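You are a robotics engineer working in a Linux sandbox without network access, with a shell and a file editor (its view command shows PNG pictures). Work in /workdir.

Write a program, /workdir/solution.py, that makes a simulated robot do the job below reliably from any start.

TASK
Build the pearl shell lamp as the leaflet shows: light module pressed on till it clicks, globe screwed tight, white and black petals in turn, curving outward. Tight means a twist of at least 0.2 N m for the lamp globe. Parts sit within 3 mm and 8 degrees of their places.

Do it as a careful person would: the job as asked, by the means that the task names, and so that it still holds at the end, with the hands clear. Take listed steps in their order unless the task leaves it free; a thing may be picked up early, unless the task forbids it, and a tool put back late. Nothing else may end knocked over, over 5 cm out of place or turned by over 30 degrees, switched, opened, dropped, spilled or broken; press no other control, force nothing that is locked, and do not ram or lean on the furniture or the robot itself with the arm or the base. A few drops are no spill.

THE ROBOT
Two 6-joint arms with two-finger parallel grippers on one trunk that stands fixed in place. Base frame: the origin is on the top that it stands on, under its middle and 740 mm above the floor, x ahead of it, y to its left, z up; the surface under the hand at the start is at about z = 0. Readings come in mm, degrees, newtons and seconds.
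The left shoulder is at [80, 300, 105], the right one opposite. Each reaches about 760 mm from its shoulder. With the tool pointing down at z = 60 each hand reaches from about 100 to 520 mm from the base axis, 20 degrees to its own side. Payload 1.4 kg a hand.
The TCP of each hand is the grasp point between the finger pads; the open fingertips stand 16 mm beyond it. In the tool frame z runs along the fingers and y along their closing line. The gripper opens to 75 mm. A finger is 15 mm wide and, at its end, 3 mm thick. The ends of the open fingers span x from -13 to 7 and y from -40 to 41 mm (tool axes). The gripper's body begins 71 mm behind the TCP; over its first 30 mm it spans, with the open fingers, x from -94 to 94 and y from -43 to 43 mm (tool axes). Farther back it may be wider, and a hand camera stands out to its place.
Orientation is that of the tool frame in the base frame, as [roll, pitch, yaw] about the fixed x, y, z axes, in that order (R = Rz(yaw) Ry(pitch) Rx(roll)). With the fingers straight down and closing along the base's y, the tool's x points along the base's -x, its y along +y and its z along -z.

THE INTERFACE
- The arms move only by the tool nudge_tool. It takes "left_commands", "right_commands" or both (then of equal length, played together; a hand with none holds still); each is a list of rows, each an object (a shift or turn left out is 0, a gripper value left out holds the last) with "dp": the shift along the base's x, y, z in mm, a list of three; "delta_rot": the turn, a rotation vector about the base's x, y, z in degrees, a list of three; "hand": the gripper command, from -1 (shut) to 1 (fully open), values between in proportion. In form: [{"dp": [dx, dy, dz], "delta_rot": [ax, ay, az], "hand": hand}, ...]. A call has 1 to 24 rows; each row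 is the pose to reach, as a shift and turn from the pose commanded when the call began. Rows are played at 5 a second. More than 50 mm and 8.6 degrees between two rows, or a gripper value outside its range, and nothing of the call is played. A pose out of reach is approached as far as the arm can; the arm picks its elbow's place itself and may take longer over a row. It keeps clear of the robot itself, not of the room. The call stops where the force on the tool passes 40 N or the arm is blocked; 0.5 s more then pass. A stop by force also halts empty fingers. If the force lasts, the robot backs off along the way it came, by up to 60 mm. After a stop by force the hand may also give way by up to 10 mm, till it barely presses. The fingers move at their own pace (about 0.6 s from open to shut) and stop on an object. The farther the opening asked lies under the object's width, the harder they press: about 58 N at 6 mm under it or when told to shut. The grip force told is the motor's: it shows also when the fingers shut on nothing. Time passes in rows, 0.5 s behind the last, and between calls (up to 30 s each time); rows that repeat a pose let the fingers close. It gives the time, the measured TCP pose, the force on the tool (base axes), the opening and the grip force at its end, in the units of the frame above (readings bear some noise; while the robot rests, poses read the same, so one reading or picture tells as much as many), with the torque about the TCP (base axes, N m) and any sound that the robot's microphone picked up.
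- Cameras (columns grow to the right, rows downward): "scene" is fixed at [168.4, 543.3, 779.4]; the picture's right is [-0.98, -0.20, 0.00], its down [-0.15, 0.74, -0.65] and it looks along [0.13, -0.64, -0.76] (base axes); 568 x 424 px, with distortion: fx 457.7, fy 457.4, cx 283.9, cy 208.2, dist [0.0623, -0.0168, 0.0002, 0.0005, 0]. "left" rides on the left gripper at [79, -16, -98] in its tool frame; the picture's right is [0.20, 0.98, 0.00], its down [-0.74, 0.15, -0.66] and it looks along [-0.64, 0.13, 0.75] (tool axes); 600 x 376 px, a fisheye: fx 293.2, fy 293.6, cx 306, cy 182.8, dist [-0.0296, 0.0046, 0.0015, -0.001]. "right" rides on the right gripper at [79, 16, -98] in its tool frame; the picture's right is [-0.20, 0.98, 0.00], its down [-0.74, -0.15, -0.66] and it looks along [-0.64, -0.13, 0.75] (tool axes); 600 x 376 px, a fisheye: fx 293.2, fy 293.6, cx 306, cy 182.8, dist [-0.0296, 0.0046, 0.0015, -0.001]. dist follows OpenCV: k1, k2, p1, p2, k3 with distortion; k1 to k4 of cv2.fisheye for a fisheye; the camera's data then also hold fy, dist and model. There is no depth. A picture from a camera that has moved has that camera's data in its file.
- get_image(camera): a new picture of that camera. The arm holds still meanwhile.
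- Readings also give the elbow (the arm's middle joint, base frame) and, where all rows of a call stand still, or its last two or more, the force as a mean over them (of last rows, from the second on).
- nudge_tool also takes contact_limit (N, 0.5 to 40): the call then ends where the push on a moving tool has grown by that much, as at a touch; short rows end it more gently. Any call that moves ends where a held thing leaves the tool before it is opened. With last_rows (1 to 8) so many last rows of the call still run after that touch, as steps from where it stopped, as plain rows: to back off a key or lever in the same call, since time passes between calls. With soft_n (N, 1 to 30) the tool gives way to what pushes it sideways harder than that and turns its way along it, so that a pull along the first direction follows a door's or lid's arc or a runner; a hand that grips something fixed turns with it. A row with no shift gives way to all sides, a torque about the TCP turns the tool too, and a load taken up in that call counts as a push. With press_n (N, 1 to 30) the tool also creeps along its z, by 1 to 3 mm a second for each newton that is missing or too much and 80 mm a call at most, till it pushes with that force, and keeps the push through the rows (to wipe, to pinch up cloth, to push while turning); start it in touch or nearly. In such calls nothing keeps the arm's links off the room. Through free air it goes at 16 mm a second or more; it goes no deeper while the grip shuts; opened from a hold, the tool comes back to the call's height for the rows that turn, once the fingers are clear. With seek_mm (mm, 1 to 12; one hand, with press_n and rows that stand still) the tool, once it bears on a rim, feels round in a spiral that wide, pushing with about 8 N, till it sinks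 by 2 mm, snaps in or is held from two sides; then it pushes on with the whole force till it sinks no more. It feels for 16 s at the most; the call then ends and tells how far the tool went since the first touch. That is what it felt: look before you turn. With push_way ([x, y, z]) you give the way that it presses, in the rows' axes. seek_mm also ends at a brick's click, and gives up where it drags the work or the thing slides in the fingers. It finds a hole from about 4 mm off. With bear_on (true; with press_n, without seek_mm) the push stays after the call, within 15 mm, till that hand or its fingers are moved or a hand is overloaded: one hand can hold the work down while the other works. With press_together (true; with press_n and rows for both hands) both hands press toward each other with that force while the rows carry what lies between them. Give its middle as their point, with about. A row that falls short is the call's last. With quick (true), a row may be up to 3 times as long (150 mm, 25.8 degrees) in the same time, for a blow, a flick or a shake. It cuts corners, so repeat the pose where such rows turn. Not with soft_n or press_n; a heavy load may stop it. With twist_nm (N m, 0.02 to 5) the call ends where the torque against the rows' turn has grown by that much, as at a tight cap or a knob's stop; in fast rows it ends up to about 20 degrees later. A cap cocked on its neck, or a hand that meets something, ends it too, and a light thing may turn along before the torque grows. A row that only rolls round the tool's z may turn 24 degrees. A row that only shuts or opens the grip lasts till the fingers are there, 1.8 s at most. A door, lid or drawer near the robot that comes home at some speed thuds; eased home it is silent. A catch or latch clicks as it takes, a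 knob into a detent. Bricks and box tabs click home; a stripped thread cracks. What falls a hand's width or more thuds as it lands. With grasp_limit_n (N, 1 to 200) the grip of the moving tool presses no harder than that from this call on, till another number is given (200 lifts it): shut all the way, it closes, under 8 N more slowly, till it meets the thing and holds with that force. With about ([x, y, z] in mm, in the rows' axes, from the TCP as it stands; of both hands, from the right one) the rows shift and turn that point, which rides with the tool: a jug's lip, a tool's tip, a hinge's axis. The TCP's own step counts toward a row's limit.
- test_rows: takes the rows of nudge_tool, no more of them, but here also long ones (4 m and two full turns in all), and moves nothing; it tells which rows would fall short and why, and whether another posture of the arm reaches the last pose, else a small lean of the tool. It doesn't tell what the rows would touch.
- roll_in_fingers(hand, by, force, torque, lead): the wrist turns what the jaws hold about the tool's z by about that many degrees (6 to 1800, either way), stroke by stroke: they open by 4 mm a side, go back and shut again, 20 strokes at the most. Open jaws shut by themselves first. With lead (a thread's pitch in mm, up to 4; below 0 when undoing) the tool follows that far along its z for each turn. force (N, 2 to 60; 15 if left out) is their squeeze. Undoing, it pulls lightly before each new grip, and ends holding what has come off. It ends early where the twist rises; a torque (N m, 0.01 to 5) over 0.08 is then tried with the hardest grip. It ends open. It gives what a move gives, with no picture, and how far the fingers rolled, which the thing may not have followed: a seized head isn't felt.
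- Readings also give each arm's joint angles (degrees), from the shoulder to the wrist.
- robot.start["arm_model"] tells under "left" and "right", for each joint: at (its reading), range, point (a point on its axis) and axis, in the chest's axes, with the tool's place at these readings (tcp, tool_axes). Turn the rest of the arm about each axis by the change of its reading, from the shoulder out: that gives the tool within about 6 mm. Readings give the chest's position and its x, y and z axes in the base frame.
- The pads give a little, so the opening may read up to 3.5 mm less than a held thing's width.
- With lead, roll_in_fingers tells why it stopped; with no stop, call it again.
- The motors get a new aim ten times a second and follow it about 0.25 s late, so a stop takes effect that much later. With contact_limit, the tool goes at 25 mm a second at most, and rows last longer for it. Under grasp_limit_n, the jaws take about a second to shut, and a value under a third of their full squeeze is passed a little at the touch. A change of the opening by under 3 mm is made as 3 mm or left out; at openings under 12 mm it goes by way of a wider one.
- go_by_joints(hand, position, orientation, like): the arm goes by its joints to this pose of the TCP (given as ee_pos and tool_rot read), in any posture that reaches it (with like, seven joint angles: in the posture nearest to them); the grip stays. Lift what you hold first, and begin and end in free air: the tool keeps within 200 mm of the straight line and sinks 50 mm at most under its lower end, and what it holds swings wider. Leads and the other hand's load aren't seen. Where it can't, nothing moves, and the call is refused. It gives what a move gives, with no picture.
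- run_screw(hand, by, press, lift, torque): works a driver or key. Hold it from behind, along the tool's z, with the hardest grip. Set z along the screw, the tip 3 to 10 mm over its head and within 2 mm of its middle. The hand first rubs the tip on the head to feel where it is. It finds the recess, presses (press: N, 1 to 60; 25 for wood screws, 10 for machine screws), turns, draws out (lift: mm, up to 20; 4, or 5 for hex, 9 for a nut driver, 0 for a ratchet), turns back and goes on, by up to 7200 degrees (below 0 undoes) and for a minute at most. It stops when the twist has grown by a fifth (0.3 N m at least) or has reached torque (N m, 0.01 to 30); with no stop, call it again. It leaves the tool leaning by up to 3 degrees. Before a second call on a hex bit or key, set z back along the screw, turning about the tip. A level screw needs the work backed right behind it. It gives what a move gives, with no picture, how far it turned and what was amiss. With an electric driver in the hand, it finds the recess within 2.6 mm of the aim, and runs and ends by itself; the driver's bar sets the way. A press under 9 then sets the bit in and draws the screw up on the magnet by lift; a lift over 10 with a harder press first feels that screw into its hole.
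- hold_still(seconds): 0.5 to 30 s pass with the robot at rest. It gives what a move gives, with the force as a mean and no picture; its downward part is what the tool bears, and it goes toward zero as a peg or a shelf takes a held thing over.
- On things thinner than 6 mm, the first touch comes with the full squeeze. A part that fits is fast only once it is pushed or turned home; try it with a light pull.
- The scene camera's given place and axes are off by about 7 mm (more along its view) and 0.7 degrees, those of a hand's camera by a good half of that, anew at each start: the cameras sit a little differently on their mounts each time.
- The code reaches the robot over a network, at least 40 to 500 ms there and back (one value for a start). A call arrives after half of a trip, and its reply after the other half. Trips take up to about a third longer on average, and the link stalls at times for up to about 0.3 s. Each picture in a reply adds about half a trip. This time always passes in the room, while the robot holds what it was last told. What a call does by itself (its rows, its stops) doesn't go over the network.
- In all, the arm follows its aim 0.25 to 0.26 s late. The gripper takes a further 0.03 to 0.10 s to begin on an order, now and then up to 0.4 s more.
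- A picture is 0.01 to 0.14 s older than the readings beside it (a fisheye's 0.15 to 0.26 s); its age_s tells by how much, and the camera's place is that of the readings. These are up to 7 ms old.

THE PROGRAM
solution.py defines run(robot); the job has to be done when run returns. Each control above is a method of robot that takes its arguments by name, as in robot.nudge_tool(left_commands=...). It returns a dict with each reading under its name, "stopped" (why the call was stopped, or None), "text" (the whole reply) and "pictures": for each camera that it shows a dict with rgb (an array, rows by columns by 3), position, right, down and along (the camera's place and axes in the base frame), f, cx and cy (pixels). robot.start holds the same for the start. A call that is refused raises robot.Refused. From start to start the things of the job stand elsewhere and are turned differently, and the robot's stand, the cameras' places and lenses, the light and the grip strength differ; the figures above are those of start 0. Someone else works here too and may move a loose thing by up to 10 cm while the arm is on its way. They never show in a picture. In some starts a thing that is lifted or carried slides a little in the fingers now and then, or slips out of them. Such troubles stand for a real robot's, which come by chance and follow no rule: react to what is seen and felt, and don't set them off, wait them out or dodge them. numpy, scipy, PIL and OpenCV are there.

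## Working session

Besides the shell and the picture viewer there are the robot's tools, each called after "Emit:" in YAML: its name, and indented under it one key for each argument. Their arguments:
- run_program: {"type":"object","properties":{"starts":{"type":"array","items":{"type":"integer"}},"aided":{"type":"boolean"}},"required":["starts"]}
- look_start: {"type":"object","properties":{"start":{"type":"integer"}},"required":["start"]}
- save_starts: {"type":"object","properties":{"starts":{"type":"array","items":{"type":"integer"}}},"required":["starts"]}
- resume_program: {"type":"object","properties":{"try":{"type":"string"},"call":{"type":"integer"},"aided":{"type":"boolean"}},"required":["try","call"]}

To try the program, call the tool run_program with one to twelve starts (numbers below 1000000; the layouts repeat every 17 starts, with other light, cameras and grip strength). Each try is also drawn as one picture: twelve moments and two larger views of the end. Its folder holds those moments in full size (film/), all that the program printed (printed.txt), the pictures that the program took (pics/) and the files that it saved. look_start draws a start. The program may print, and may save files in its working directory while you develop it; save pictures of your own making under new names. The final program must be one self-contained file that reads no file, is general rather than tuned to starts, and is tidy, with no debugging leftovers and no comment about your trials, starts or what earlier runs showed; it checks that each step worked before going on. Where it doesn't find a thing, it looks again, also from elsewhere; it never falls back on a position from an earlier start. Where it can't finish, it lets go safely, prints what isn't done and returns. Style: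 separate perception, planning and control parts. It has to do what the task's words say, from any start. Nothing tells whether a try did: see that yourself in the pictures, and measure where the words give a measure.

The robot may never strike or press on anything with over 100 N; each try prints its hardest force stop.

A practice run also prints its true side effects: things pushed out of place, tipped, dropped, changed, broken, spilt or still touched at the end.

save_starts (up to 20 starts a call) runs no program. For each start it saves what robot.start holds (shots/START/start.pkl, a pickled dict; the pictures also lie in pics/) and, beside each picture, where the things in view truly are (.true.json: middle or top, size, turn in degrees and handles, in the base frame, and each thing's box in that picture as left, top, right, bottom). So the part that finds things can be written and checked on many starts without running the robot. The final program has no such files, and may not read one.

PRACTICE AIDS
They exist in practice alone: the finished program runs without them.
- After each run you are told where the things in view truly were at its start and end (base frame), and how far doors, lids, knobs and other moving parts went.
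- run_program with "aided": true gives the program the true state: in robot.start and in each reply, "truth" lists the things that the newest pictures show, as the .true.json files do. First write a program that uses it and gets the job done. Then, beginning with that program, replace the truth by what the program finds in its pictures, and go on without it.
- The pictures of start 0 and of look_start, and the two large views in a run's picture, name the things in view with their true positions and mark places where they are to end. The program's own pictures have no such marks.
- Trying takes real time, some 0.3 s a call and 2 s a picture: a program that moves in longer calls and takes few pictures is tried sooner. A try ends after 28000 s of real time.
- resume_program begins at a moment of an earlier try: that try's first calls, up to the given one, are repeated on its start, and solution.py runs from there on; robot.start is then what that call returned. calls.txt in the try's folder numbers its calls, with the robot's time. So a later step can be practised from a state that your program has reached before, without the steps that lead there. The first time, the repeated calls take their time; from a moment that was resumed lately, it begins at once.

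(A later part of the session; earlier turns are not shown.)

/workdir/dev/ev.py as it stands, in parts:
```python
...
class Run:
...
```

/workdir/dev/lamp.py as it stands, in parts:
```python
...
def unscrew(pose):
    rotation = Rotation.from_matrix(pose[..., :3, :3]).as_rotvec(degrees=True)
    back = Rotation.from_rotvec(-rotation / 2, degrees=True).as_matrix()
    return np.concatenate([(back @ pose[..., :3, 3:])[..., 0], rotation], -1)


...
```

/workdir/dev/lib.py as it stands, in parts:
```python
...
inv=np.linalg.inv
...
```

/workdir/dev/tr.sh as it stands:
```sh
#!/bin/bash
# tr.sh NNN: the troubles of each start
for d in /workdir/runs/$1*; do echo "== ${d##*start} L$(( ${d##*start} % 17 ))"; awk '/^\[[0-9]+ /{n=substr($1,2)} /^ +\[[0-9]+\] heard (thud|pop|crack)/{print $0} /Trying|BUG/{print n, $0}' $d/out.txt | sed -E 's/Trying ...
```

Emit:
run_program:
  starts: [449,466,483,451,468,442,453,444]
  aided: true

```text
start 449: the program ran to its end; ended at 1467 s after 796 calls; force stops 0; side effects: none; picture: runs/064_start449/film.png
truly, at the start (base frame, mm): lamp base middle [160.0, 23.0, 31.0], turned -81.0 degrees; lamp battery middle [504.0, -32.0, 20.0], turned 177.0 degrees; white shell petal middle [466.0, 162.0, 10.0], turned 104.0 degrees; white shell petal middle [462.0, 302.0, 10.0], turned 4.0 degrees; white shell petal middle [337.0, -2.0, 10.0], turned 28.0 degrees; black shell petal middle [322.0, -127.0, 10.0], turned -170.0 degrees; black shell petal middle [433.0, -186.0, 10.0], turned -121.0 degrees; black shell petal middle [515.0, -443.0, 10.0], turned 92.0 degrees; light module middle [321.0, 120.0, 12.0], turned -67.0 degrees; lamp globe middle [479.0, 51.0, 29.0], turned 112.0 degrees; leaflet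 middle [658.0, 116.0, 133.0], turned -86.0 degrees; polished half shell middle [670.0, -400.0, 6.0], turned -90.0 degrees; polished half shell middle [610.0, -550.0, 6.0], turned -20.0 degrees
truly, at the end (base frame, mm): lamp base middle [160.0, 23.0, 31.0], turned -81.0 degrees; white shell petal middle [148.0, 97.0, 74.0], turned 9.0 degrees; white shell petal middle [231.0, -3.0, 74.0], turned -111.0 degrees; black shell petal middle [90.0, 50.0, 74.0], turned 69.0 degrees; black shell petal middle [219.0, 70.0, 74.0], turned -51.0 degrees; lamp globe middle [160.0, 23.0, 83.0], turned -166.0 degrees
2 troubles; The lamp is built. | [796 1467s] END cpu 104

start 466: the program ran to its end; ended at 1396 s after 797 calls; force stops 0; side effects: none; picture: runs/064_start466/film.png
truly, at the start (base frame, mm): lamp base middle [160.0, 23.0, 31.0], turned -81.0 degrees; lamp battery middle [504.0, -32.0, 20.0], turned 177.0 degrees; white shell petal middle [466.0, 162.0, 10.0], turned 104.0 degrees; white shell petal middle [462.0, 302.0, 10.0], turned 4.0 degrees; white shell petal middle [337.0, -2.0, 10.0], turned 28.0 degrees; black shell petal middle [322.0, -127.0, 10.0], turned -170.0 degrees; black shell petal middle [433.0, -186.0, 10.0], turned -121.0 degrees; black shell petal middle [515.0, -443.0, 10.0], turned 92.0 degrees; light module middle [321.0, 120.0, 12.0], turned -67.0 degrees; lamp globe middle [479.0, 51.0, 29.0], turned 112.0 degrees; leaflet middle [658.0, 116.0, 133.0], turned -86.0 degrees; polished half shell middle [670.0, -400.0, 6.0], turned -90.0 degrees; polished half shell middle [610.0, -550.0, 6.0], turned -20.0 degrees
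truly, at the end (base frame, mm): lamp base middle [160.0, 23.0, 31.0], turned -81.0 degrees; white shell petal middle [231.0, -4.0, 74.0], turned -111.0 degrees; white shell petal middle [102.0, -25.0, 74.0], turned 129.0 degrees; white shell petal middle [149.0, 97.0, 74.0], turned 9.0 degrees; black shell petal middle [90.0, 50.0, 74.0], turned 69.0 degrees; black shell petal middle [173.0, -51.0, 74.0], turned -171.0 degrees; black shell petal middle [219.0, 70.0, 74.0], turned -51.0 degrees; lamp globe middle [160.0, 23.0, 83.0], turned 164.0 degrees
2 troubles; The lamp is built. | [797 1396s] END cpu 101

start 483: the program ran to its end; ended at 1350 s after 807 calls; force stops 0; side effects: none; picture: runs/064_start483/film.png
truly, at the start (base frame, mm): lamp base middle [160.0, 23.0, 31.0], turned -81.0 degrees; lamp battery middle [504.0, -32.0, 20.0], turned 177.0 degrees; white shell petal middle [466.0, 162.0, 10.0], turned 104.0 degrees; white shell petal middle [462.0, 302.0, 10.0], turned 4.0 degrees; white shell petal middle [337.0, -2.0, 10.0], turned 28.0 degrees; black shell petal middle [322.0, -127.0, 10.0], turned -170.0 degrees; black shell petal middle [433.0, -186.0, 10.0], turned -121.0 degrees; black shell petal middle [515.0, -443.0, 10.0], turned 92.0 degrees; light module middle [321.0, 120.0, 12.0], turned -67.0 degrees; lamp globe middle [479.0, 51.0, 29.0], turned 112.0 degrees; leaflet middle [658.0, 116.0, 133.0], turned -86.0 degrees; polished half shell middle [670.0, -400.0, 6.0], turned -90.0 degrees; polished half shell middle [610.0, -550.0, 6.0], turned -20.0 degrees
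truly, at the end (base frame, mm): lamp base middle [160.0, 23.0, 31.0], turned -81.0 degrees; white shell petal middle [231.0, -3.0, 74.0], turned -111.0 degrees; white shell petal middle [148.0, 98.0, 74.0], turned 9.0 degrees; black shell petal middle [90.0, 50.0, 74.0], turned 69.0 degrees; black shell petal middle [219.0, 71.0, 74.0], turned -51.0 degrees; lamp globe middle [160.0, 23.0, 83.0], turned -167.0 degrees
1 troubles; The lamp is built. | [807 1350s] END cpu 102

start 451: the program ran to its end; ended at 1579 s after 806 calls; force stops 1, the hardest at 46 N; side effects: none; picture: runs/064_start451/film.png
truly, at the start (base frame, mm): lamp base middle [379.0, 136.0, 31.0], turned 166.0 degrees; lamp battery middle [180.0, -17.0, 20.0], turned -173.0 degrees; white shell petal middle [297.0, 377.0, 10.0], turned -23.0 degrees; white shell petal middle [405.0, 559.0, 10.0], turned 109.0 degrees; white shell petal middle [164.0, 97.0, 10.0], turned 79.0 degrees; black shell petal middle [298.0, -55.0, 2.0], turned 157.0 degrees; black shell petal middle [366.0, -303.0, 10.0], turned -91.0 degrees; black shell petal middle [473.0, -88.0, 10.0], turned -4.0 degrees; light module middle [466.0, 316.0, 12.0], turned -121.0 degrees; lamp globe middle [238.0, -136.0, 29.0], turned 158.0 degrees; leaflet middle [636.0, 368.0, 133.0], turned -83.0 degrees; polished half shell middle [610.0, -400.0, 6.0], turned -20.0 degrees; polished half shell middle [670.0, -250.0, 6.0], turned -90.0 degrees
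truly, at the end (base frame, mm): lamp base middle [380.0, 137.0, 31.0], turned 166.0 degrees; white shell petal middle [400.0, 64.0, 74.0], turned -164.0 degrees; white shell petal middle [306.0, 154.0, 74.0], turned 76.0 degrees; white shell petal middle [432.0, 191.0, 74.0], turned -44.0 degrees; black shell petal middle [453.0, 119.0, 74.0], turned -104.0 degrees; black shell petal middle [358.0, 209.0, 74.0], turned 16.0 degrees; black shell petal middle [327.0, 82.0, 74.0], turned 136.0 degrees; lamp globe middle [380.0, 137.0, 83.0], turned -143.0 degrees
2 troubles; The lamp is built. | [806 1579s] END cpu 93

start 468: the program ran to its end; ended at 1206 s after 707 calls; force stops 0; side effects: none; picture: runs/064_start468/film.png
truly, at the start (base frame, mm): lamp base middle [379.0, 136.0, 31.0], turned 166.0 degrees; lamp battery middle [180.0, -17.0, 20.0], turned -173.0 degrees; white shell petal middle [297.0, 377.0, 10.0], turned -23.0 degrees; white shell petal middle [405.0, 559.0, 10.0], turned 109.0 degrees; white shell petal middle [164.0, 97.0, 10.0], turned 79.0 degrees; black shell petal middle [298.0, -55.0, 2.0], turned 157.0 degrees; black shell petal middle [366.0, -303.0, 10.0], turned -91.0 degrees; black shell petal middle [473.0, -88.0, 10.0], turned -4.0 degrees; light module middle [466.0, 316.0, 12.0], turned -121.0 degrees; lamp globe middle [238.0, -136.0, 29.0], turned 158.0 degrees; leaflet middle [636.0, 368.0, 133.0], turned -83.0 degrees; polished half shell middle [610.0, -400.0, 6.0], turned -20.0 degrees; polished half shell middle [670.0, -250.0, 6.0], turned -90.0 degrees
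truly, at the end (base frame, mm): lamp base middle [379.0, 137.0, 31.0], turned 166.0 degrees; white shell petal middle [306.0, 154.0, 74.0], turned 76.0 degrees; white shell petal middle [401.0, 64.0, 74.0], turned -164.0 degrees; white shell petal middle [431.0, 191.0, 74.0], turned -44.0 degrees; black shell petal middle [453.0, 119.0, 74.0], turned -104.0 degrees; black shell petal middle [358.0, 209.0, 74.0], turned 16.0 degrees; black shell petal middle [328.0, 82.0, 74.0], turned 136.0 degrees; lamp globe middle [379.0, 137.0, 83.0], turned -88.0 degrees
1 troubles; The lamp is built. | [707 1206s] END cpu 97

start 442: the program ran to its end; ended at 1502 s after 832 calls; force stops 0; side effects: none; picture: runs/064_start442/film.png
truly, at the start (base frame, mm): lamp base middle [367.0, -104.0, 31.0], turned 72.0 degrees; lamp battery middle [443.0, 154.0, 20.0], turned 60.0 degrees; white shell petal middle [363.0, 251.0, 10.0], turned -106.0 degrees; white shell petal middle [109.0, -126.0, 10.0], turned -64.0 degrees; white shell petal middle [218.0, -172.0, 10.0], turned 132.0 degrees; black shell petal middle [319.0, -391.0, 10.0], turned -175.0 degrees; black shell petal middle [340.0, -273.0, 16.0], turned 16.0 degrees; black shell petal middle [311.0, -527.0, 2.0], turned -172.0 degrees; light module middle [174.0, -485.0, 12.0], turned 45.0 degrees; lamp globe middle [180.0, -343.0, 29.0], turned 123.0 degrees; leaflet middle [657.0, -65.0, 133.0], turned -95.0 degrees; polished half shell middle [670.0, -550.0, 6.0], turned -90.0 degrees
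truly, at the end (base frame, mm): lamp base middle [407.0, -159.0, 31.0], turned 73.0 degrees; white shell petal middle [385.0, -231.0, 74.0], turned 163.0 degrees; white shell petal middle [480.0, -142.0, 74.0], turned -77.0 degrees; white shell petal middle [355.0, -104.0, 74.0], turned 43.0 degrees; black shell petal middle [333.0, -176.0, 74.0], turned 103.0 degrees; black shell petal middle [458.0, -213.0, 74.0], turned -137.0 degrees; black shell petal middle [428.0, -87.0, 74.0], turned -17.0 degrees; lamp globe middle [407.0, -159.0, 83.0], turned 20.0 degrees
5 troubles; The lamp is built. | [832 1502s] END cpu 117

start 453: the program ran to its end; ended at 1391 s after 892 calls; force stops 0; side effects: none; picture: runs/064_start453/film.png
truly, at the start (base frame, mm): lamp base middle [190.0, 104.0, 31.0], turned 73.0 degrees; lamp battery middle [287.0, 531.0, 20.0], turned -104.0 degrees; white shell petal middle [247.0, 336.0, 10.0], turned 151.0 degrees; white shell petal middle [386.0, 194.0, 10.0], turned 12.0 degrees; black shell petal middle [223.0, -112.0, 10.0], turned -176.0 degrees; black shell petal middle [428.0, -178.0, 10.0], turned -13.0 degrees; black shell petal middle [312.0, -147.0, 10.0], turned 43.0 degrees; light module middle [427.0, 304.0, 12.0], turned 167.0 degrees; lamp globe middle [491.0, 52.0, 29.0], turned -3.0 degrees; leaflet middle [610.0, 394.0, 133.0], turned -102.0 degrees; polished half shell middle [610.0, -300.0, 6.0], turned -20.0 degrees; polished half shell middle [670.0, -150.0, 6.0], turned -90.0 degrees
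truly, at the end (base frame, mm): lamp base middle [190.0, 104.0, 31.0], turned 73.0 degrees; white shell petal middle [139.0, 159.0, 74.0], turned 43.0 degrees; white shell petal middle [264.0, 120.0, 74.0], turned -77.0 degrees; white shell petal middle [168.0, 32.0, 74.0], turned 163.0 degrees; black shell petal middle [241.0, 49.0, 74.0], turned -137.0 degrees; black shell petal middle [213.0, 176.0, 74.0], turned -17.0 degrees; black shell petal middle [117.0, 88.0, 74.0], turned 103.0 degrees; lamp globe middle [190.0, 104.0, 83.0], turned 157.0 degrees; leaflet middle [610.0, 394.0, 133.0], turned -102.0 degrees
2 troubles; The lamp is built. | [892 1391s] END cpu 90

start 444: the program ran to its end; ended at 2136 s after 1087 calls; force stops 0; side effects: none; picture: runs/064_start444/film.png
truly, at the start (base frame, mm): lamp base middle [170.0, -78.0, 31.0], turned 109.0 degrees; lamp battery middle [288.0, 86.0, 20.0], turned -152.0 degrees; white shell petal middle [157.0, 103.0, 10.0], turned -142.0 degrees; white shell petal middle [420.0, 133.0, 15.0], turned -103.0 degrees; white shell petal middle [431.0, 244.0, 10.0], turned -157.0 degrees; black shell petal middle [363.0, -466.0, 16.0], turned 180.0 degrees; black shell petal middle [213.0, -324.0, 10.0], turned 155.0 degrees; black shell petal middle [482.0, -205.0, 10.0], turned 71.0 degrees; light module middle [411.0, -174.0, 12.0], turned 37.0 degrees; lamp globe middle [341.0, -69.0, 29.0], turned 88.0 degrees; leaflet middle [597.0, 82.0, 133.0], turned -86.0 degrees; polished half shell middle [670.0, -450.0, 6.0], turned -90.0 degrees; polished half shell middle [610.0, -600.0, 6.0], turned -20.0 degrees
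truly, at the end (base frame, mm): lamp base middle [175.0, -77.0, 31.0], turned 98.0 degrees; white shell petal middle [245.0, -106.0, 74.0], turned -112.0 degrees; white shell petal middle [165.0, -3.0, 74.0], turned 8.0 degrees; black shell petal middle [105.0, -50.0, 74.0], turned 68.0 degrees; black shell petal middle [234.0, -31.0, 74.0], turned -52.0 degrees; black shell petal middle [186.0, -152.0, 74.0], turned -172.0 degrees; lamp globe middle [175.0, -77.0, 83.0], turned -139.0 degrees
19 troubles; The lamp is built. | [1087 2136s] END cpu 239
```

```bash
cd /workdir; dev/tr.sh 064 | cut -c1-170 | head -70; ls runs/064_start449/film | head -20
```

```text
== 442 L0
58 the lamp had to be looked for.
92 the battery has not gone in well.
454 the right hand has missed the white petal.
624 the right hand has missed the black petal.
635 the right hand has missed the black petal.
== 444 L2
   [254] heard thud
253 the right arm : the held thing left the tool
   [300] heard thud, thud
299 the left arm : the held thing left the tool
402 the right hand has missed the white petal.
425 the right hand has missed the white petal.
440 the right hand has missed the white petal.
462 the right hand has missed the white petal.
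473 the right hand has missed the white petal.
484 the right hand has missed the white petal.
495 the right hand has missed the white petal.
506 the right hand has missed the white petal.
== 449 L7
   [288] heard thud, thud, thud
287 the left arm : the held thing left the tool
457 the left arm : the held thing left the tool
== 451 L9
414 the white petal has not gone in well.
740 the left arm : the force on the tool passed its limit at 46 N (the readings are from after the stop)
== 453 L11
440 the white petal has not gone in well.
842 the black petal has not gone in well.
== 466 L7
413 the left arm : the held thing left the tool
509 the left arm : the held thing left the tool
== 468 L9
395 the left arm : the held thing left the tool
== 483 L7
316 the right arm stopped: the arm would meet the other arm.
00_0s.png
01_48s.png
02_101s.png
03_160s.png
04_226s.png
05_352s.png
06_487s.png
07_720s.png
08_842s.png
09_1038s.png
10_1214s.png
11_1467s.png
```

View /workdir/runs/064_start483/film.png

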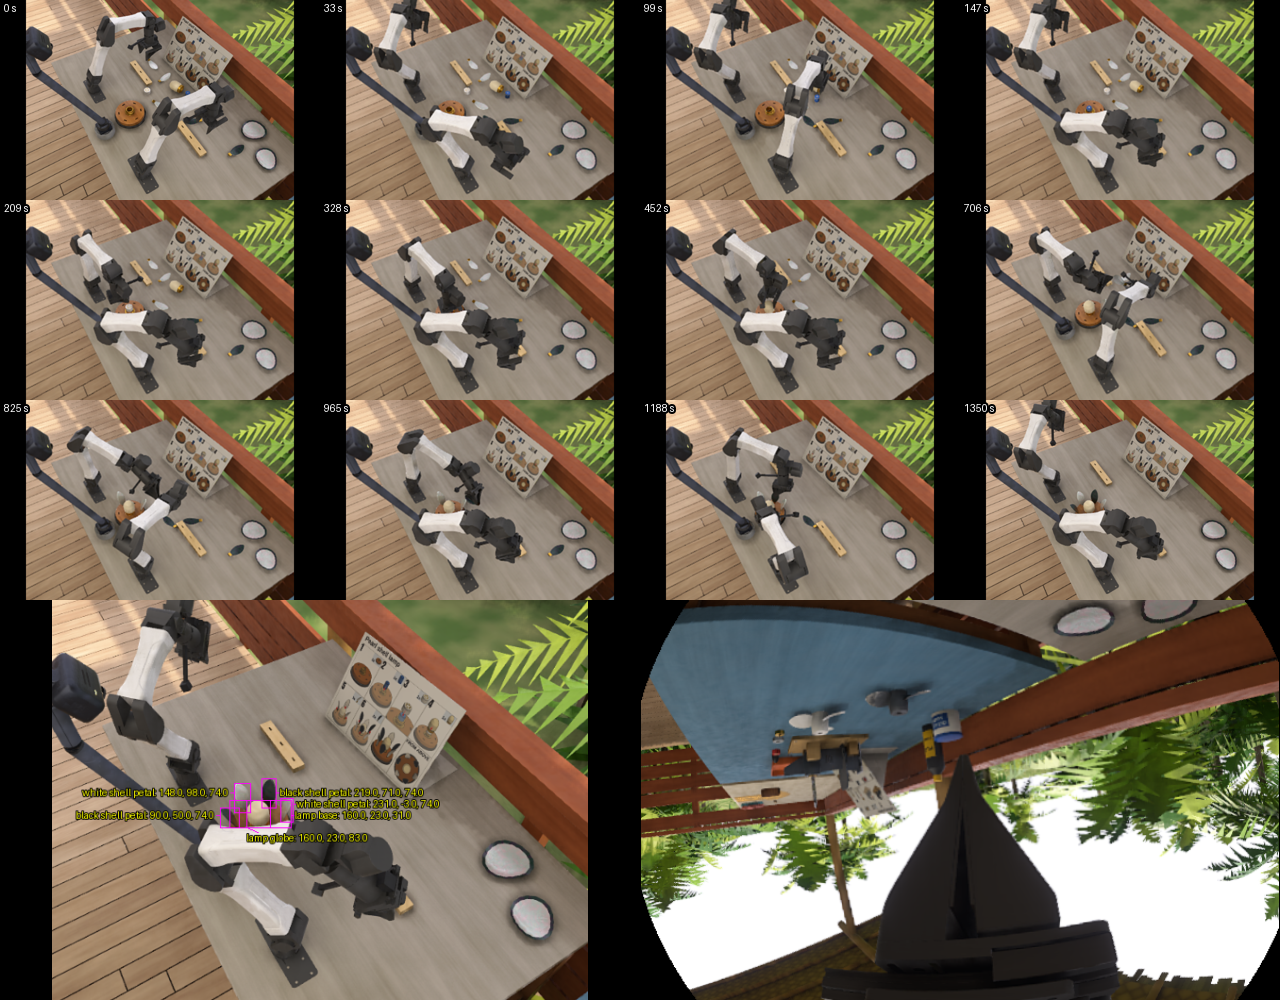

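```bash
cd /workdir; grep -n "fitted" runs/064_start483/out.txt | tail -6 | cut -c1-200;  grep -n "fitted" runs/064_start449/out.txt | tail -6 | cut -c1-200; awk -F'[][ ]' '$2>=385 && $2<=700' runs/064_start444/out.txt | grep -v " m[0-9]" | cut -c1-200 | head -70; grep -c missed runs/064_start444/out.txt
```

```text
140:[452 788s]   fitted white petal [-0.3 0.7 1.3 -0.8 -1.1 -0.4] seen 0.85 m 0.52 truth [148.0, 97.0, 74.0] tilt 4 err [0.7 0.6 1. ] dtilt -4.0
177:[543 914s]   fitted white petal False seen 0.88 m 0.44 truth [102.0, -24.0, 74.0] tilt 4 err [1.8 2.4 1. ] dtilt -4.0
179:[548 923s]   fitted white petal [ 1.2 -1. -0.7 -3. 0.2 0.2] seen 0.83 m 0.85 truth [102.0, -24.0, 74.0] tilt 4 err [1.8 2.4 1. ] dtilt -4.0
217:[652 1088s]   fitted black petal [ 0.1 0.3 -0.1 -1. 0.8 -1.1] seen 0.85 m 0.90 truth [172.0, -51.0, 74.0] tilt 4 err [0.6 3.5 1. ] dtilt -4.0
248:[729 1210s]   fitted black petal [ 1.2 -0.6 2.5 -2.4 0.2 -0.4] seen 0.85 m 0.91 truth [219.0, 71.0, 74.0] tilt 4 err [-1.5 0.7 1. ] dtilt -4.0
278:[804 1340s]   fitted black petal [ 0.6 -1.2 1.3 -2.8 -1.3 -4.3] seen 0.88 m 0.78 truth [90.0, 50.0, 74.0] tilt 4 err [1.9 0.9 1. ] dtilt -4.0
132:[443 854s]   fitted white petal [ 0.5 1.1 2.6 -1.5 -1.8 0. ] seen 0.87 m 0.62 truth [148.0, 97.0, 74.0] tilt 4 err [ 1.2 -0.3 1. ] dtilt -4.0
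168:[543 1016s]   fitted white petal False seen 0.88 m 0.48 truth [102.0, -24.0, 74.0] tilt 4 err [1.8 1.8 1. ] dtilt -4.0
170:[549 1027s]   fitted white petal [ 0.8 -0.9 -0.7 -2.8 0.2 -0.6] seen 0.84 m 0.88 truth [102.0, -24.0, 74.0] tilt 4 err [1.8 1.8 1. ] dtilt -4.0
205:[641 1190s]   fitted black petal [-0.4 0.2 1.3 -1.4 0.9 -0.9] seen 0.85 m 0.91 truth [172.0, -51.0, 74.0] tilt 4 err [0.5 2.6 1. ] dtilt -4.0
237:[719 1318s]   fitted black petal [ 0.3 -0.3 2.4 -2.1 0.6 -0.7] seen 0.85 m 0.89 truth [219.0, 70.0, 74.0] tilt 4 err [-1.1 0.6 1. ] dtilt -4.0
266:[793 1457s]   fitted black petal [-0.9 -1.7 1.1 -3.4 0.1 -4.7] seen 0.88 m 0.79 truth [90.0, 50.0, 74.0] tilt 4 err [2.2 0.4 1. ] dtilt -4.0
[385 771s]   planted 13.2
[389 777s]   lamp True slots 4 seen 0.80 m 0.95 truth [175.0, -77.0, 31.0] tilt 0 err [ 3. -0.3 1.7] dtilt 0.3
[389 777s]   fitted white petal [-1.5 0.6 0.9 -2. 2.7 0.8] seen 0.85 m 0.85 truth [245.0, -105.0, 74.0] tilt 4 err [-3.9 -1.1 1. ] dtilt -4.0
[389 777s] PICK white petal right cost 17.4 w 15.0 open 25.0 gc 7.0 at [433.3 243.5 11.3] down 34.3
[396 796s] PICK white petal right cost 17.6 w 15.0 open 34.0 gc 6.2 at [426.3 245.3 11.7] down 31.
[402 806s]   take  truth [431.0, 244.0, 10.0] tilt 108 err [-3.2 2.7 -0.8] dtilt 4.2
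[407 817s] PICK white petal left cost 6.5 w 15.0 open 34.0 gc 0.0 at [427.7 246.9 12. ] down 22.3
[413 834s] PICK white petal right cost 12.8 w 15.0 open 34.0 gc 4.0 at [437.7 245.5 11.3] down 43.1
[419 852s] PICK white petal right cost 12.2 w 15.0 open 34.0 gc 4.0 at [430.4 237.7 11.4] down 43.3
[425 862s]   take  truth [436.0, 244.0, 10.0] tilt 108 err [-8.4 -8.6 -3.3] dtilt 0.4
[430 874s] PICK white petal right cost 12.2 w 15.0 open 34.0 gc 3.0 at [427.6 235.5 11.4] down 42.5
[434 883s] PICK white petal right cost 12.8 w 15.0 open 34.0 gc 3.0 at [431.1 232.3 11.4] down 42.1
[440 893s]   take  truth [437.0, 245.0, 10.0] tilt 108 err [ -5. -13.6 -2.4] dtilt 0.4
[445 904s] PICK white petal right cost 13.1 w 15.0 open 34.0 gc 4.0 at [432. 231.6 11.4] down 41.9
[452 917s] PICK white petal right cost 13.4 w 15.0 open 34.0 gc 3.0 at [426.9 233. 11.4] down 42.5
[456 926s] PICK white petal right cost 13.1 w 15.0 open 34.0 gc 4.0 at [432.9 230.4 11.4] down 42.5
[462 936s]   take  truth [437.0, 245.0, 10.0] tilt 108 err [ -9.2 -13.1 -1.8] dtilt 0.6
[467 948s] PICK white petal right cost 13.8 w 15.0 open 34.0 gc 3.0 at [427.8 232. 11.4] down 42.2
[473 959s]   take  truth [437.0, 245.0, 10.0] tilt 108 err [ -5.4 -14.4 -2.4] dtilt 0.5
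[478 970s] PICK white petal right cost 14.9 w 15.0 open 34.0 gc 4.0 at [431.6 230.8 11.4] down 42.4
[484 981s]   take  truth [437.0, 245.0, 10.0] tilt 108 err [ -9.2 -12.1 -1.9] dtilt 0.4
[489 992s] PICK white petal right cost 15.7 w 15.0 open 34.0 gc 3.0 at [427.7 233.1 11.4] down 42.4
[495 1003s]   take  truth [437.0, 245.0, 10.0] tilt 108 err [ -5.4 -13.4 -2.4] dtilt 0.3
[500 1014s] PICK white petal right cost 16.4 w 15.0 open 34.0 gc 4.0 at [431.6 231.7 11.4] down 42.3
[506 1025s]   take  truth [437.0, 245.0, 10.0] tilt 108 err [ -8.6 -12.6 -1.8] dtilt 0.6
[511 1036s] PICK white petal right cost 17.7 w 15.0 open 34.0 gc 3.0 at [428.3 232.6 11.4] down 42.2
[517 1047s]   take  truth [437.0, 245.0, 10.0] tilt 108 err [ -4.5 -14.3 -2.2] dtilt 0.3
[522 1059s] PICK white petal right cost 18.1 w 15.0 open 34.0 gc 4.0 at [432.5 230.9 11.4] down 42.3
[528 1069s]   take  truth [437.0, 245.0, 10.0] tilt 108 err [ -9.5 -12.7 -2.2] dtilt 1.1
[533 1081s] PICK white petal right cost 17.4 w 15.0 open 25.0 gc 6.5 at [427.5 232.5 11.5] down 32.6
[539 1092s]   take  truth [437.0, 246.0, 10.0] tilt 108 err [ -7.1 -11.9 -0.5] dtilt 1.5
[544 1103s] PICK white petal right cost 19.1 w 15.0 open 25.0 gc 6.7 at [429.9 234.3 11.5] down 43.5
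[550 1113s]   take  truth [436.0, 246.0, 10.0] tilt 108 err [ -4.6 -12.8 -2.4] dtilt 0.2
[555 1124s] PICK white petal left cost 7.0 w 15.0 open 34.0 gc 0.0 at [431.3 233.4 11.4] down 18.2
[561 1142s] PICK white petal right cost 19.1 w 15.0 open 34.0 gc 4.0 at [437.9 246.2 11.3] down 43.4
[567 1160s] PICK white petal right cost 19.6 w 15.0 open 34.0 gc 3.0 at [431.5 238.9 11.4] down 42.7
[573 1171s]   take  truth [436.0, 246.0, 10.0] tilt 108 err [ -4.9 -11.2 -3.3] dtilt 0.3
[578 1182s] PICK white petal right cost 20.9 w 15.0 open 25.0 gc 6.7 at [431. 235. 11.4] down 44.9
[584 1193s]   take  truth [437.0, 249.0, 10.0] tilt 108 err [ -4.8 -15. -2. ] dtilt 0.4
[589 1204s] PICK white petal right cost 17.4 w 15.0 open 34.0 gc 4.0 at [432.1 234.1 11.4] down 42.4
[595 1214s]   take  truth [437.0, 249.0, 10.0] tilt 108 err [ -9.1 -14.8 -1.2] dtilt 0.3
[600 1226s] PICK white petal left cost 6.9 w 15.0 open 34.0 gc 0.0 at [427.9 234.4 11.4] down 18.4
[606 1244s] search white petal [427.9 234.4 11.4]
[615 1257s]   found [437.2 250.8 10.4] ev 2.80 truth [437.0, 249.0, 10.0] tilt 108 err [0.2 1.7 0. ] dtilt 0.8
[615 1257s] PICK white petal left cost 6.9 w 15.0 open 34.0 gc 0.0 at [437.2 250.8 11.4] down 18.9
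[620 1268s]   take  truth [437.0, 249.0, 10.0] tilt 108 err [ 1.7 -0.2 -2.3] dtilt -0.8
[623 1275s]   gap 15.3 slip [-0.1 -0. -0.5 -0. 0.4 0. ]
[626 1280s] search white petal [446.6 209.7 50.3]
[635 1293s]   found [438.6 247.9 10.1] ev 2.77 truth [438.0, 247.0, 10.0] tilt 108 err [ 0.6 0.8 -0.3] dtilt 0.9
[635 1293s] PICK white petal right cost 18.7 w 15.0 open 25.0 gc 5.9 at [438.6 247.9 11.4] down 32.3
[643 1314s]   take  truth [438.0, 247.0, 10.0] tilt 108 err [-4.7 2.7 -3.1] dtilt 3.9
[648 1325s] PICK white petal right cost 19.3 w 15.0 open 34.0 gc 6.5 at [433.3 249.9 11.9] down 41.
[652 1333s] PICK white petal left cost 21.8 w 15.0 open 34.0 gc 0.2 at [437.8 252.7 12. ] down 37.5
[657 1349s] PICK white petal left cost 22.9 w 15.0 open 34.0 gc 0.7 at [443.6 254.2 11.3] down 32.8
[662 1357s]   take  truth [443.0, 253.0, 10.0] tilt 108 err [ 1.4 0.8 -1.8] dtilt -0.2
[665 1364s]   gap 15.3 slip [ 0.6 -0. -0.4 -0. -0.1 -0. ]
[667 1366s]   load own True 1 seen 0.67 q 0.92 step [-0.1 0.7 -1.5 1. 0.2 -0.5] sd [0.3 0.4 0.4 0.3 0.3 0.4] truth [441.0, 253.0, 52.0] tilt 108 err [ 2.5 0.3 -1.8] dtilt 0.9
[667 1366s] LAY left cost 17.7 [324. -50.4 14. ]
[671 1375s]   load own True 1 seen 0.66 q 0.92 step [-0. 0.2 -0.2 0.3 -0.1 0.1] sd [0.3 0.3 0.3 0.3 0.2 0.3] truth [315.0, 0.0, 58.0] tilt 108 err [ 2.1 0.5 -1.9] dtilt 1.3
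[675 1384s] PICK white petal right cost 8.1 w 15.0 open 34.0 gc 0.8 at [316.8 0. 11.5] down 4.
[682 1402s]   take  truth [315.0, 1.0, 10.0] tilt 108 err [-2.7 -2.4 1.3] dtilt 2.0
[685 1409s]   gap 15.3 slip [ 0.4 0. 0.4 -0. 0.4 -0. ]
[687 1411s]   load own False 8 seen 0.14 q 0.49 step [-0. 0. -0. -0. -0. -0.] sd [0.4 2. 2. 3. 0.8 0.8] truth [314.0, 0.0, 52.0] tilt 106 err [-1.4 -3.9 -0.3] dtilt 4.4
[687 1411s] PASS cost 5.6 [339.7 -68.6 147.3]
[690 1416s]   load own False 8 seen 0.13 q 0.45 step [-0. 0. -0. -0. -0. -0.] sd [0.4 2. 2. 3. 0.8 0.8] truth [316.0, -30.0, 166.0] tilt 77 err [ 1.1 -3. -1.8] dtilt 2.9
[695 1426s]   take  truth [316.0, -30.0, 166.0] tilt 77 err [ 5.1 -0.4 2. ] dtilt 2.1
[698 1431s]   gap 3.6 slip [-0.7 -0. -0.2 0. -0.1 -0. ]
16
```

```bash
cd /workdir; grep -n -B14 -A8 "passed its limit" runs/064_start451/out.txt | cut -c1-200
```

```text
252-[708 1396s]  m89   go 3.7,1.3,6.6 at 3.6,2.3,4.3 r 20,-15,0 st 0.4,0.4,-0.4 Fz -4 
253-[710 1399s]  m85   go 3.7,0.8,-2.0 at 4.3,1.6,-0.1 r 20,-15,-0 st 0.3,-0.1,0.6 Fz 7 
254-[712 1402s]  m85   go 3.3,1.1,-2.9 at 3.7,1.8,0.1 r 7,-13,-0 st 0.2,-0.2,1.0 Fz 1 
255-[715 1406s]  m80   go -0.8,1.8,-2.2 at -0.2,2.4,-1.3 r 7,-13,-0 st -0.2,-0.3,0.9 Fz -1 
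256-[718 1410s]  m74   go -4.0,2.4,-3.6 at 0.5,1.9,-3.2 r 7,-14,-0 st 0.1,-0.4,1.2 Fz 3 
257-[721 1414s]  m83   go -4.0,1.9,-5.5 at 0.7,2.0,-3.0 r 7,-14,-0 st 0.3,-0.4,1.5 Fz 5 
258-[724 1417s]  m78   go -3.8,2.0,-5.3 at 0.6,1.7,-2.9 r 7,-14,-0 st 0.2,-0.4,1.4 Fz 2 
259-[726 1421s]  m94   go -1.6,1.0,-9.0 at -0.7,2.9,-9.6 r 1,-1,-0 st -0.2,-0.6,1.5 Fz 0 
260-[728 1424s]  m93   go -0.4,1.7,-15.7 at 0.1,1.4,-12.1 r -0,-0,-0 st -0.1,-0.4,1.1 Fz 9 
261-[728 1424s]   planted 12.1
262-[732 1430s]   lamp True slots 0 seen 0.49 m 0.76 truth [380.0, 136.0, 31.0] tilt 0 err [ 1.4 3.1 -0.7] dtilt 0.9
263-[732 1430s]   fitted black petal [ 0.7 -0.5 1.1 -2.4 0.3 0. ] seen 0.83 m 0.90 truth [327.0, 82.0, 74.0] tilt 4 err [0.8 2.3 1. ] dtilt -4.0
264-[732 1430s] PICK black petal left cost 21.3 w 15.0 open 34.0 gc 4.0 at [298.1 -57. 2.7] down 15.8
265-[740 1449s]   take  truth [298.0, -55.0, 2.0] tilt 75 err [-4.9 -0.6 -1.7] dtilt -1.8
266:Trying again: the left arm stopped: stopped in row 6 (left hand): the force on the tool passed its limit at 46 N (the readings are from after the stop); the commanded pose is now the measured one.
267-[741 1452s] PICK black petal left cost 21.6 w 15.0 open 34.0 gc 4.0 at [293. -55.7 3.4] down 14.1
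268-[747 1461s]   take  truth [298.0, -55.0, 2.0] tilt 75 err [-3.9 0. -0.1] dtilt -1.5
269-[750 1469s]   gap 15.2 slip [-1.5 2.7 0.5 9.9 -0.8 17.4]
270-[752 1472s]   load own True 1 seen 0.57 q 0.95 step [ 0.1 2. 6.9 -0.8 0.9 -0.5] sd [0.3 0.5 0.5 0.5 0.3 0.7] truth [274.0, -45.0, 43.0] tilt 75 err [-4.8 -0.1 -0.3] dtilt -0.8
271-[752 1472s] PASS cost 11.1 [394.4 -22.1 225. ]
272-[756 1479s]   load own True 1 seen 0.57 q 0.95 step [ 0. 0.3 -0.1 0.4 0. -0.1] sd [0.3 0.4 0.4 0.3 0.2 0.7] truth [367.0, -43.0, 257.0] tilt 30 err [-0.9 -0.3 -0.2] dtilt -1.4
273-[762 1491s]   take  truth [367.0, -43.0, 258.0] tilt 30 err [-1. -4.4 -2.7] dtilt -1.8
274-[765 1497s]   gap 3.8 slip [-2.5 -0. -1. 0. -0.1 0. ]
```

```bash
cd /workdir; cat dev/ev.py | head -70; cat > dev/t4.py <<'EOF'
from ev import *
R=Run('064_start444')
for e in R.ev:
    if e['k']=='thing' and 410<e['n']<475 or e['k']=='thing' and 615<e['n']<665: print(e['n'],e['kind'],e['side'],'seen %.2f m %.2f'%(e['seen'],e['match']),unscrew(inv(e['before'])@e['after']), norm(e['after'][:3,3]))
for n in range(420,430):
    a,k,r=R.log[n]
    if a=='nudge_tool': print(n,r['right_joint angles'],r['right_ee_pos'],r['right_ft_force'],r['right_finger_gap'],r['stopped'])
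EOF
dev/py t4.py
```

```text
from wrap import *
import lib
np.set_printoptions(precision=2,suppress=True,linewidth=220)
class Run:
    def __init__(s,run):
        s.dir=glob.glob(f'/workdir/runs/{run}*')[0]; d=pickle.load(open(s.dir+'/log.pkl','rb')); s.log={n:(a,k,r) for n,a,k,r in d['log']}; s.ev=d['ev']; s.arms=d['arms']
    def view(s,n,gap=None):
        a,k,r=s.log[n]; h=k['camera']; p={**r['pic'],'rgb':cv2.imread(f'{s.dir}/v/{n}.png')[...,::-1].copy()}
        m=n
        while gap is None: m-=1; gap=s.log[m][2].get(h+'_finger_gap')
        v=View(s.arms[h],p,gap); v.raw=p['rgb']; v.mask_fingers(); v.even_light(); v.truth=r.get('truth'); return v
    def job(s,n):
        j=pickle.load(open(f'{s.dir}/ck/{n}.pkl','rb')); W=j.world
        if 'free_ahead' not in W.__dict__:
            W.free_ahead=np.full(len(ACROSS),470.); T=W.things
            if n and os.path.exists(f'{s.dir}/ck/42.pkl'): W.things=pickle.load(open(f'{s.dir}/ck/42.pkl','rb')).world.things
            W.note_free_table(); W.things=T
        return j
def over(v,items,k=3,size=(400,400),at=None,mask=False):
    im=cv2.resize(v.raw,None,fx=k,fy=k,interpolation=cv2.INTER_CUBIC)
    if mask: im[cv2.resize(v.free,None,fx=k,fy=k,interpolation=0)==0]//=2
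    for shape,T,col in items:
        for u in v.camera.project(apply(T,shape.outline(inv(T)[:3,3])[0])): cv2.circle(im,tuple(np.round((u+.5)*k-.5).astype(int)),1,col,-1)
    c=(v.camera.project(apply(items[0][1],items[0][0].middle)) if at is None else np.array(at))*k
    x=int(np.clip(c[0]-size[0]/2,0,im.shape[1]-size[0])); y=int(np.clip(c[1]-size[1]/2,0,im.shape[0]-size[1]))
    return np.ascontiguousarray(im[y:y+size[1],x:x+size[0]][::-1,::-1])
def tile(R,n,k=2,size=(400,400)):
    v=R.view(n); it=[]
    for e in R.ev:
        if e['n']!=n: continue
        if e['k']=='load': S=SHAPES[e['after'].kind]; it+=[(S,inv(e['camera'])@e['after'].pose,(255,0,0)),(S,inv(e['camera'])@e['before'].pose,(0,255,0))]
        else: it+=[(SHAPES[e['kind']],e['after'],(255,0,255))]
    im=over(v,it,k,size) if it else cv2.resize(v.raw[::-1,::-1],size); cv2.putText(im,str(n),(4,16),0,.55,(255,255,0),2); return im
if __name__=='__main__':
    k=float(sys.argv[1]); ims=[]
    for a in sys.argv[2:]:
        run,ns=a.split(':'); R=Run(run); ims+=[tile(R,int(n),k,(400,400) if k>1.1 else (int(600*k),int(376*k))) for n in ns.split(',')]
    if os.path.exists('/workdir/view/a.png'): os.remove('/workdir/view/a.png')
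    lib.sheet(ims,min(len(ims),3 if k>1.1 or k<.8 else 2))
412 white petal left seen 0.80 m 0.94 [  4.9   -7.68  -1.41  -4.8  -15.37   5.  ] 197.7556284768491
418 white petal right seen 1.00 m 0.89 [ 9.21 -5.77 -5.66  0.25 -1.77 -0.61] 189.36459504549185
422 white petal right seen 1.00 m 0.82 [ 3.59 -1.64 -1.02  0.22 -0.39  0.2 ] 193.31870797043243
425 white petal right seen 0.92 m 0.68 [ 0.51 -2.73  0.35  0.13 -0.92 -0.04] 159.67911487909095
433 white petal right seen 1.00 m 0.88 [-7.84 -2.77 -2.76  0.24  5.43  0.01] 193.19629054495584
437 white petal right seen 1.00 m 0.84 [-1.21 -1.77 -0.18 -0.11  0.88  0.24] 194.57484072201248
440 white petal right seen 0.89 m 0.75 [-0.24 -1.87  0.47 -0.02 -0.03  0.73] 160.79283243606227
448 white petal right seen 0.98 m 0.82 [ 4.79  0.44  1.8   0.23 -1.9  -0.95] 194.37019237309838
451 white petal right seen 0.90 m 0.64 [ 1.9  -2.67  1.13 -0.46 -0.61 -0.38] 162.64861518720028
455 white petal right seen 1.00 m 0.82 [-7.53 -2.86 -2.67  0.03  2.22  0.28] 193.01021523041166
459 white petal right seen 0.95 m 0.74 [ 5.4   0.9   2.6   0.22 -1.49 -0.41] 195.64460935785158
462 white petal right seen 0.92 m 0.63 [ 0.07 -2.6   0.44  0.12  0.54 -0.16] 162.877698618808
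470 white petal right seen 1.00 m 0.86 [-6.04 -2.34 -1.38  0.    0.93  0.72] 194.01456399170928
473 white petal right seen 0.85 m 0.73 [ 1.39 -1.52  0.83 -0.1   0.26 -0.6 ] 161.02647445941577
618 white petal left seen 0.73 m 0.92 [-0.44 -2.93 -0.76 -0.96  0.31 -0.46] 195.60712799998373
620 white petal left seen 0.73 m 0.96 [-1.29 -2.31  0.16 -0.71  0.32  0.11] 161.94906696647598
629 white petal left seen 1.00 m 0.97 [-3.77 -7.92  1.98 -8.46 -0.09  1.22] 211.21238916158114
629 white petal left seen 1.00 m 0.97 [-3.8  -0.62 -1.45  1.42 -0.09  1.18] 211.34157838816128
629 white petal left seen 1.00 m 0.89 [  9.03   4.15  -2.61   2.1  -19.8  -55.79] 223.94644413016272
629 white petal left seen 1.00 m 0.47 [  6.23 -10.59   3.09 -17.   -16.36 -39.04] 209.290172786466
629 white petal left seen 1.00 m 0.97 [-1.61 -2.89  0.73 -1.44  0.9  -0.27] 211.20011007019198
629 white petal left seen 1.00 m 0.94 [-0.4  -0.99  0.27 -0.4   0.2  -0.26] 209.12386806776442
629 white petal left seen 1.00 m 0.97 [-1.88 -3.46  0.97 -1.7   0.97 -0.53] 211.95815940972
629 white petal left seen 1.00 m 0.94 [-0.46 -1.09  0.28 -0.47  0.3  -0.02] 209.3486913907704
629 white petal left seen 1.00 m 0.94 [-5.31  6.47 -1.8   2.05  1.23 -2.1 ] 211.74451279157086
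629 white petal left seen 1.00 m 0.84 [-1.72  1.41 -0.5   0.48  0.61 -0.44] 202.78429385416345
635 white petal left seen 1.00 m 0.13 [  6.55 -10.43   7.25 -14.47  -6.18   6.56] 331.07639830014676
635 white petal left seen 1.00 m 0.06 [-28.04  -3.45   0.25  -4.01  22.52  -1.36] 334.45149128436753
635 white petal left seen 1.00 m 0.05 [-18.16   2.95   6.73   1.21  18.85   4.35] 325.095431195888
635 white petal left seen 1.00 m 0.13 [ 6.39 -3.98  1.61 -3.75 -9.5   6.52] 337.3961278668946
629 white petal left seen 1.00 m 0.97 [-3.77 -7.92  1.98 -8.46 -0.09  1.22] 211.21238916158114
629 white petal left seen 1.00 m 0.97 [-3.8  -0.62 -1.45  1.42 -0.09  1.18] 211.34157838816128
629 white petal left seen 1.00 m 0.89 [  9.03   4.15  -2.61   2.1  -19.8  -55.79] 223.94644413016272
629 white petal left seen 1.00 m 0.47 [  6.23 -10.59   3.09 -17.   -16.36 -39.04] 209.290172786466
629 white petal left seen 1.00 m 0.97 [-1.61 -2.89  0.73 -1.44  0.9  -0.27] 211.20011007019198
632 white petal left seen 1.00 m 0.98 [-0.82 -0.56  0.48 -0.18  0.23  0.39] 222.31283073728875
635 white petal left seen 1.00 m 0.94 [-5.36 -4.    1.18 -3.33  1.59 -1.73] 255.55032741289676
629 white petal left seen 1.00 m 0.97 [ 1.61  0.46 -0.02  1.15 -0.63  0.37] 211.9573347959927
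632 white petal left seen 1.00 m 0.98 [ 1.61  1.49 -0.16  1.56 -0.78  0.84] 224.57747453154084
635 white petal left seen 1.00 m 0.94 [-1.91 -0.23  0.12 -0.19 -0.   -0.65] 255.85163452108353
629 white petal left seen 1.00 m 0.97 [-1.88 -3.46  0.97 -1.7   0.97 -0.53] 211.95815940972
632 white petal left seen 1.00 m 0.99 [-1.01 -0.86  0.57 -0.24  0.3   0.47] 222.76029718034232
635 white petal left seen 1.00 m 0.94 [-5.3  -4.08  1.11 -3.2   1.57 -1.54] 255.72454385083174
629 white petal left seen 1.00 m 0.97 [ 1.44  0.19  0.03  0.95 -0.5   0.27] 212.36534914216588
632 white petal left seen 1.00 m 0.98 [ 1.41  1.21 -0.15  1.22 -0.51  0.78] 224.98998036425
635 white petal left seen 1.00 m 0.94 [-1.81 -0.33  0.07 -0.22 -0.06 -0.71] 256.002866131572
629 white petal left seen 1.00 m 0.94 [-5.31  6.47 -1.8   2.05  1.23 -2.1 ] 211.74451279157086
632 white petal left seen 1.00 m 0.97 [-2.73  3.6   0.18 -1.77 -0.52 -0.03] 220.95507738585783
635 white petal left seen 1.00 m 0.44 [-9.83 11.56  1.23  6.35 14.13  0.95] 255.1067810795357
629 white petal left seen 1.00 m 0.85 [-2.43  1.92 -1.14  1.4   1.01 -0.83] 203.4133883020813
632 white petal left seen 1.00 m 0.92 [ 0.27 -0.41  1.13 -2.32 -1.15  0.61] 213.02449757912265
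635 white petal left seen 1.00 m 0.33 [-11.41   8.31   0.24   6.01  10.75  -9.49] 254.32017805891272
640 white petal right seen 0.79 m 0.92 [ 2.67  0.2  -0.39  2.34 -0.03  0.83] 195.49263034104587
643 white petal right seen 0.82 m 0.91 [ 1.98 -0.44  4.07  0.72  0.3   0.54] 166.77435841147746
651 white petal right seen 0.86 m 0.93 [-13.22   1.45   0.9    0.86   8.54  -3.23] 197.7302469492326
656 white petal left seen 0.85 m 0.99 [-7.26 -6.11  0.98 -4.62  0.96 -1.65] 199.41877354848964
660 white petal left seen 0.78 m 0.98 [ 0.54 -2.19 -0.36 -0.35 -0.08  0.29] 197.4814095124678
662 white petal left seen 0.84 m 0.98 [-1.1  -0.54  0.63  0.38  0.05 -0.3 ] 164.2019046272321
420 [49.6, 36.4, 0.0, 76.3, 22.9, 76.3, -21.7] [407.3, 145.0, 79.1] [5.9, 5.3, 0.2] 34.1 None
421 [49.7, 36.3, 0.0, 76.5, 21.9, 77.1, -21.2] [410.1, 146.5, 80.9] [0.8, -0.2, -0.6] 34.1 None
423 [51.1, 42.2, 0.0, 72.0, 19.5, 78.5, -19.9] [416.2, 171.5, 59.6] [-3.1, -3.7, 2.0] 34.1 None
424 [51.0, 42.7, 0.0, 71.1, 19.5, 78.1, -19.7] [418.2, 173.5, 60.2] [-5.3, -6.2, -0.8] 34.1 None
426 [51.8, 48.4, 0.0, 67.0, 18.2, 79.2, -18.8] [423.2, 189.8, 34.3] [-6.7, -8.2, -0.1] 34.1 None
427 [51.9, 48.6, 0.0, 66.4, 18.2, 79.6, -18.6] [424.7, 191.9, 35.6] [-4.3, -6.7, -1.0] 0.0 None
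428 [51.9, 48.7, 0.0, 66.3, 18.2, 79.6, -18.6] [424.8, 192.0, 35.7] [-3.8, -6.8, -1.0] 0.0 None
429 [52.0, 48.6, 0.0, 66.6, 18.1, 79.7, -18.6] [424.1, 191.4, 34.3] [3.0, 2.0, 1.5] 34.1 None
```

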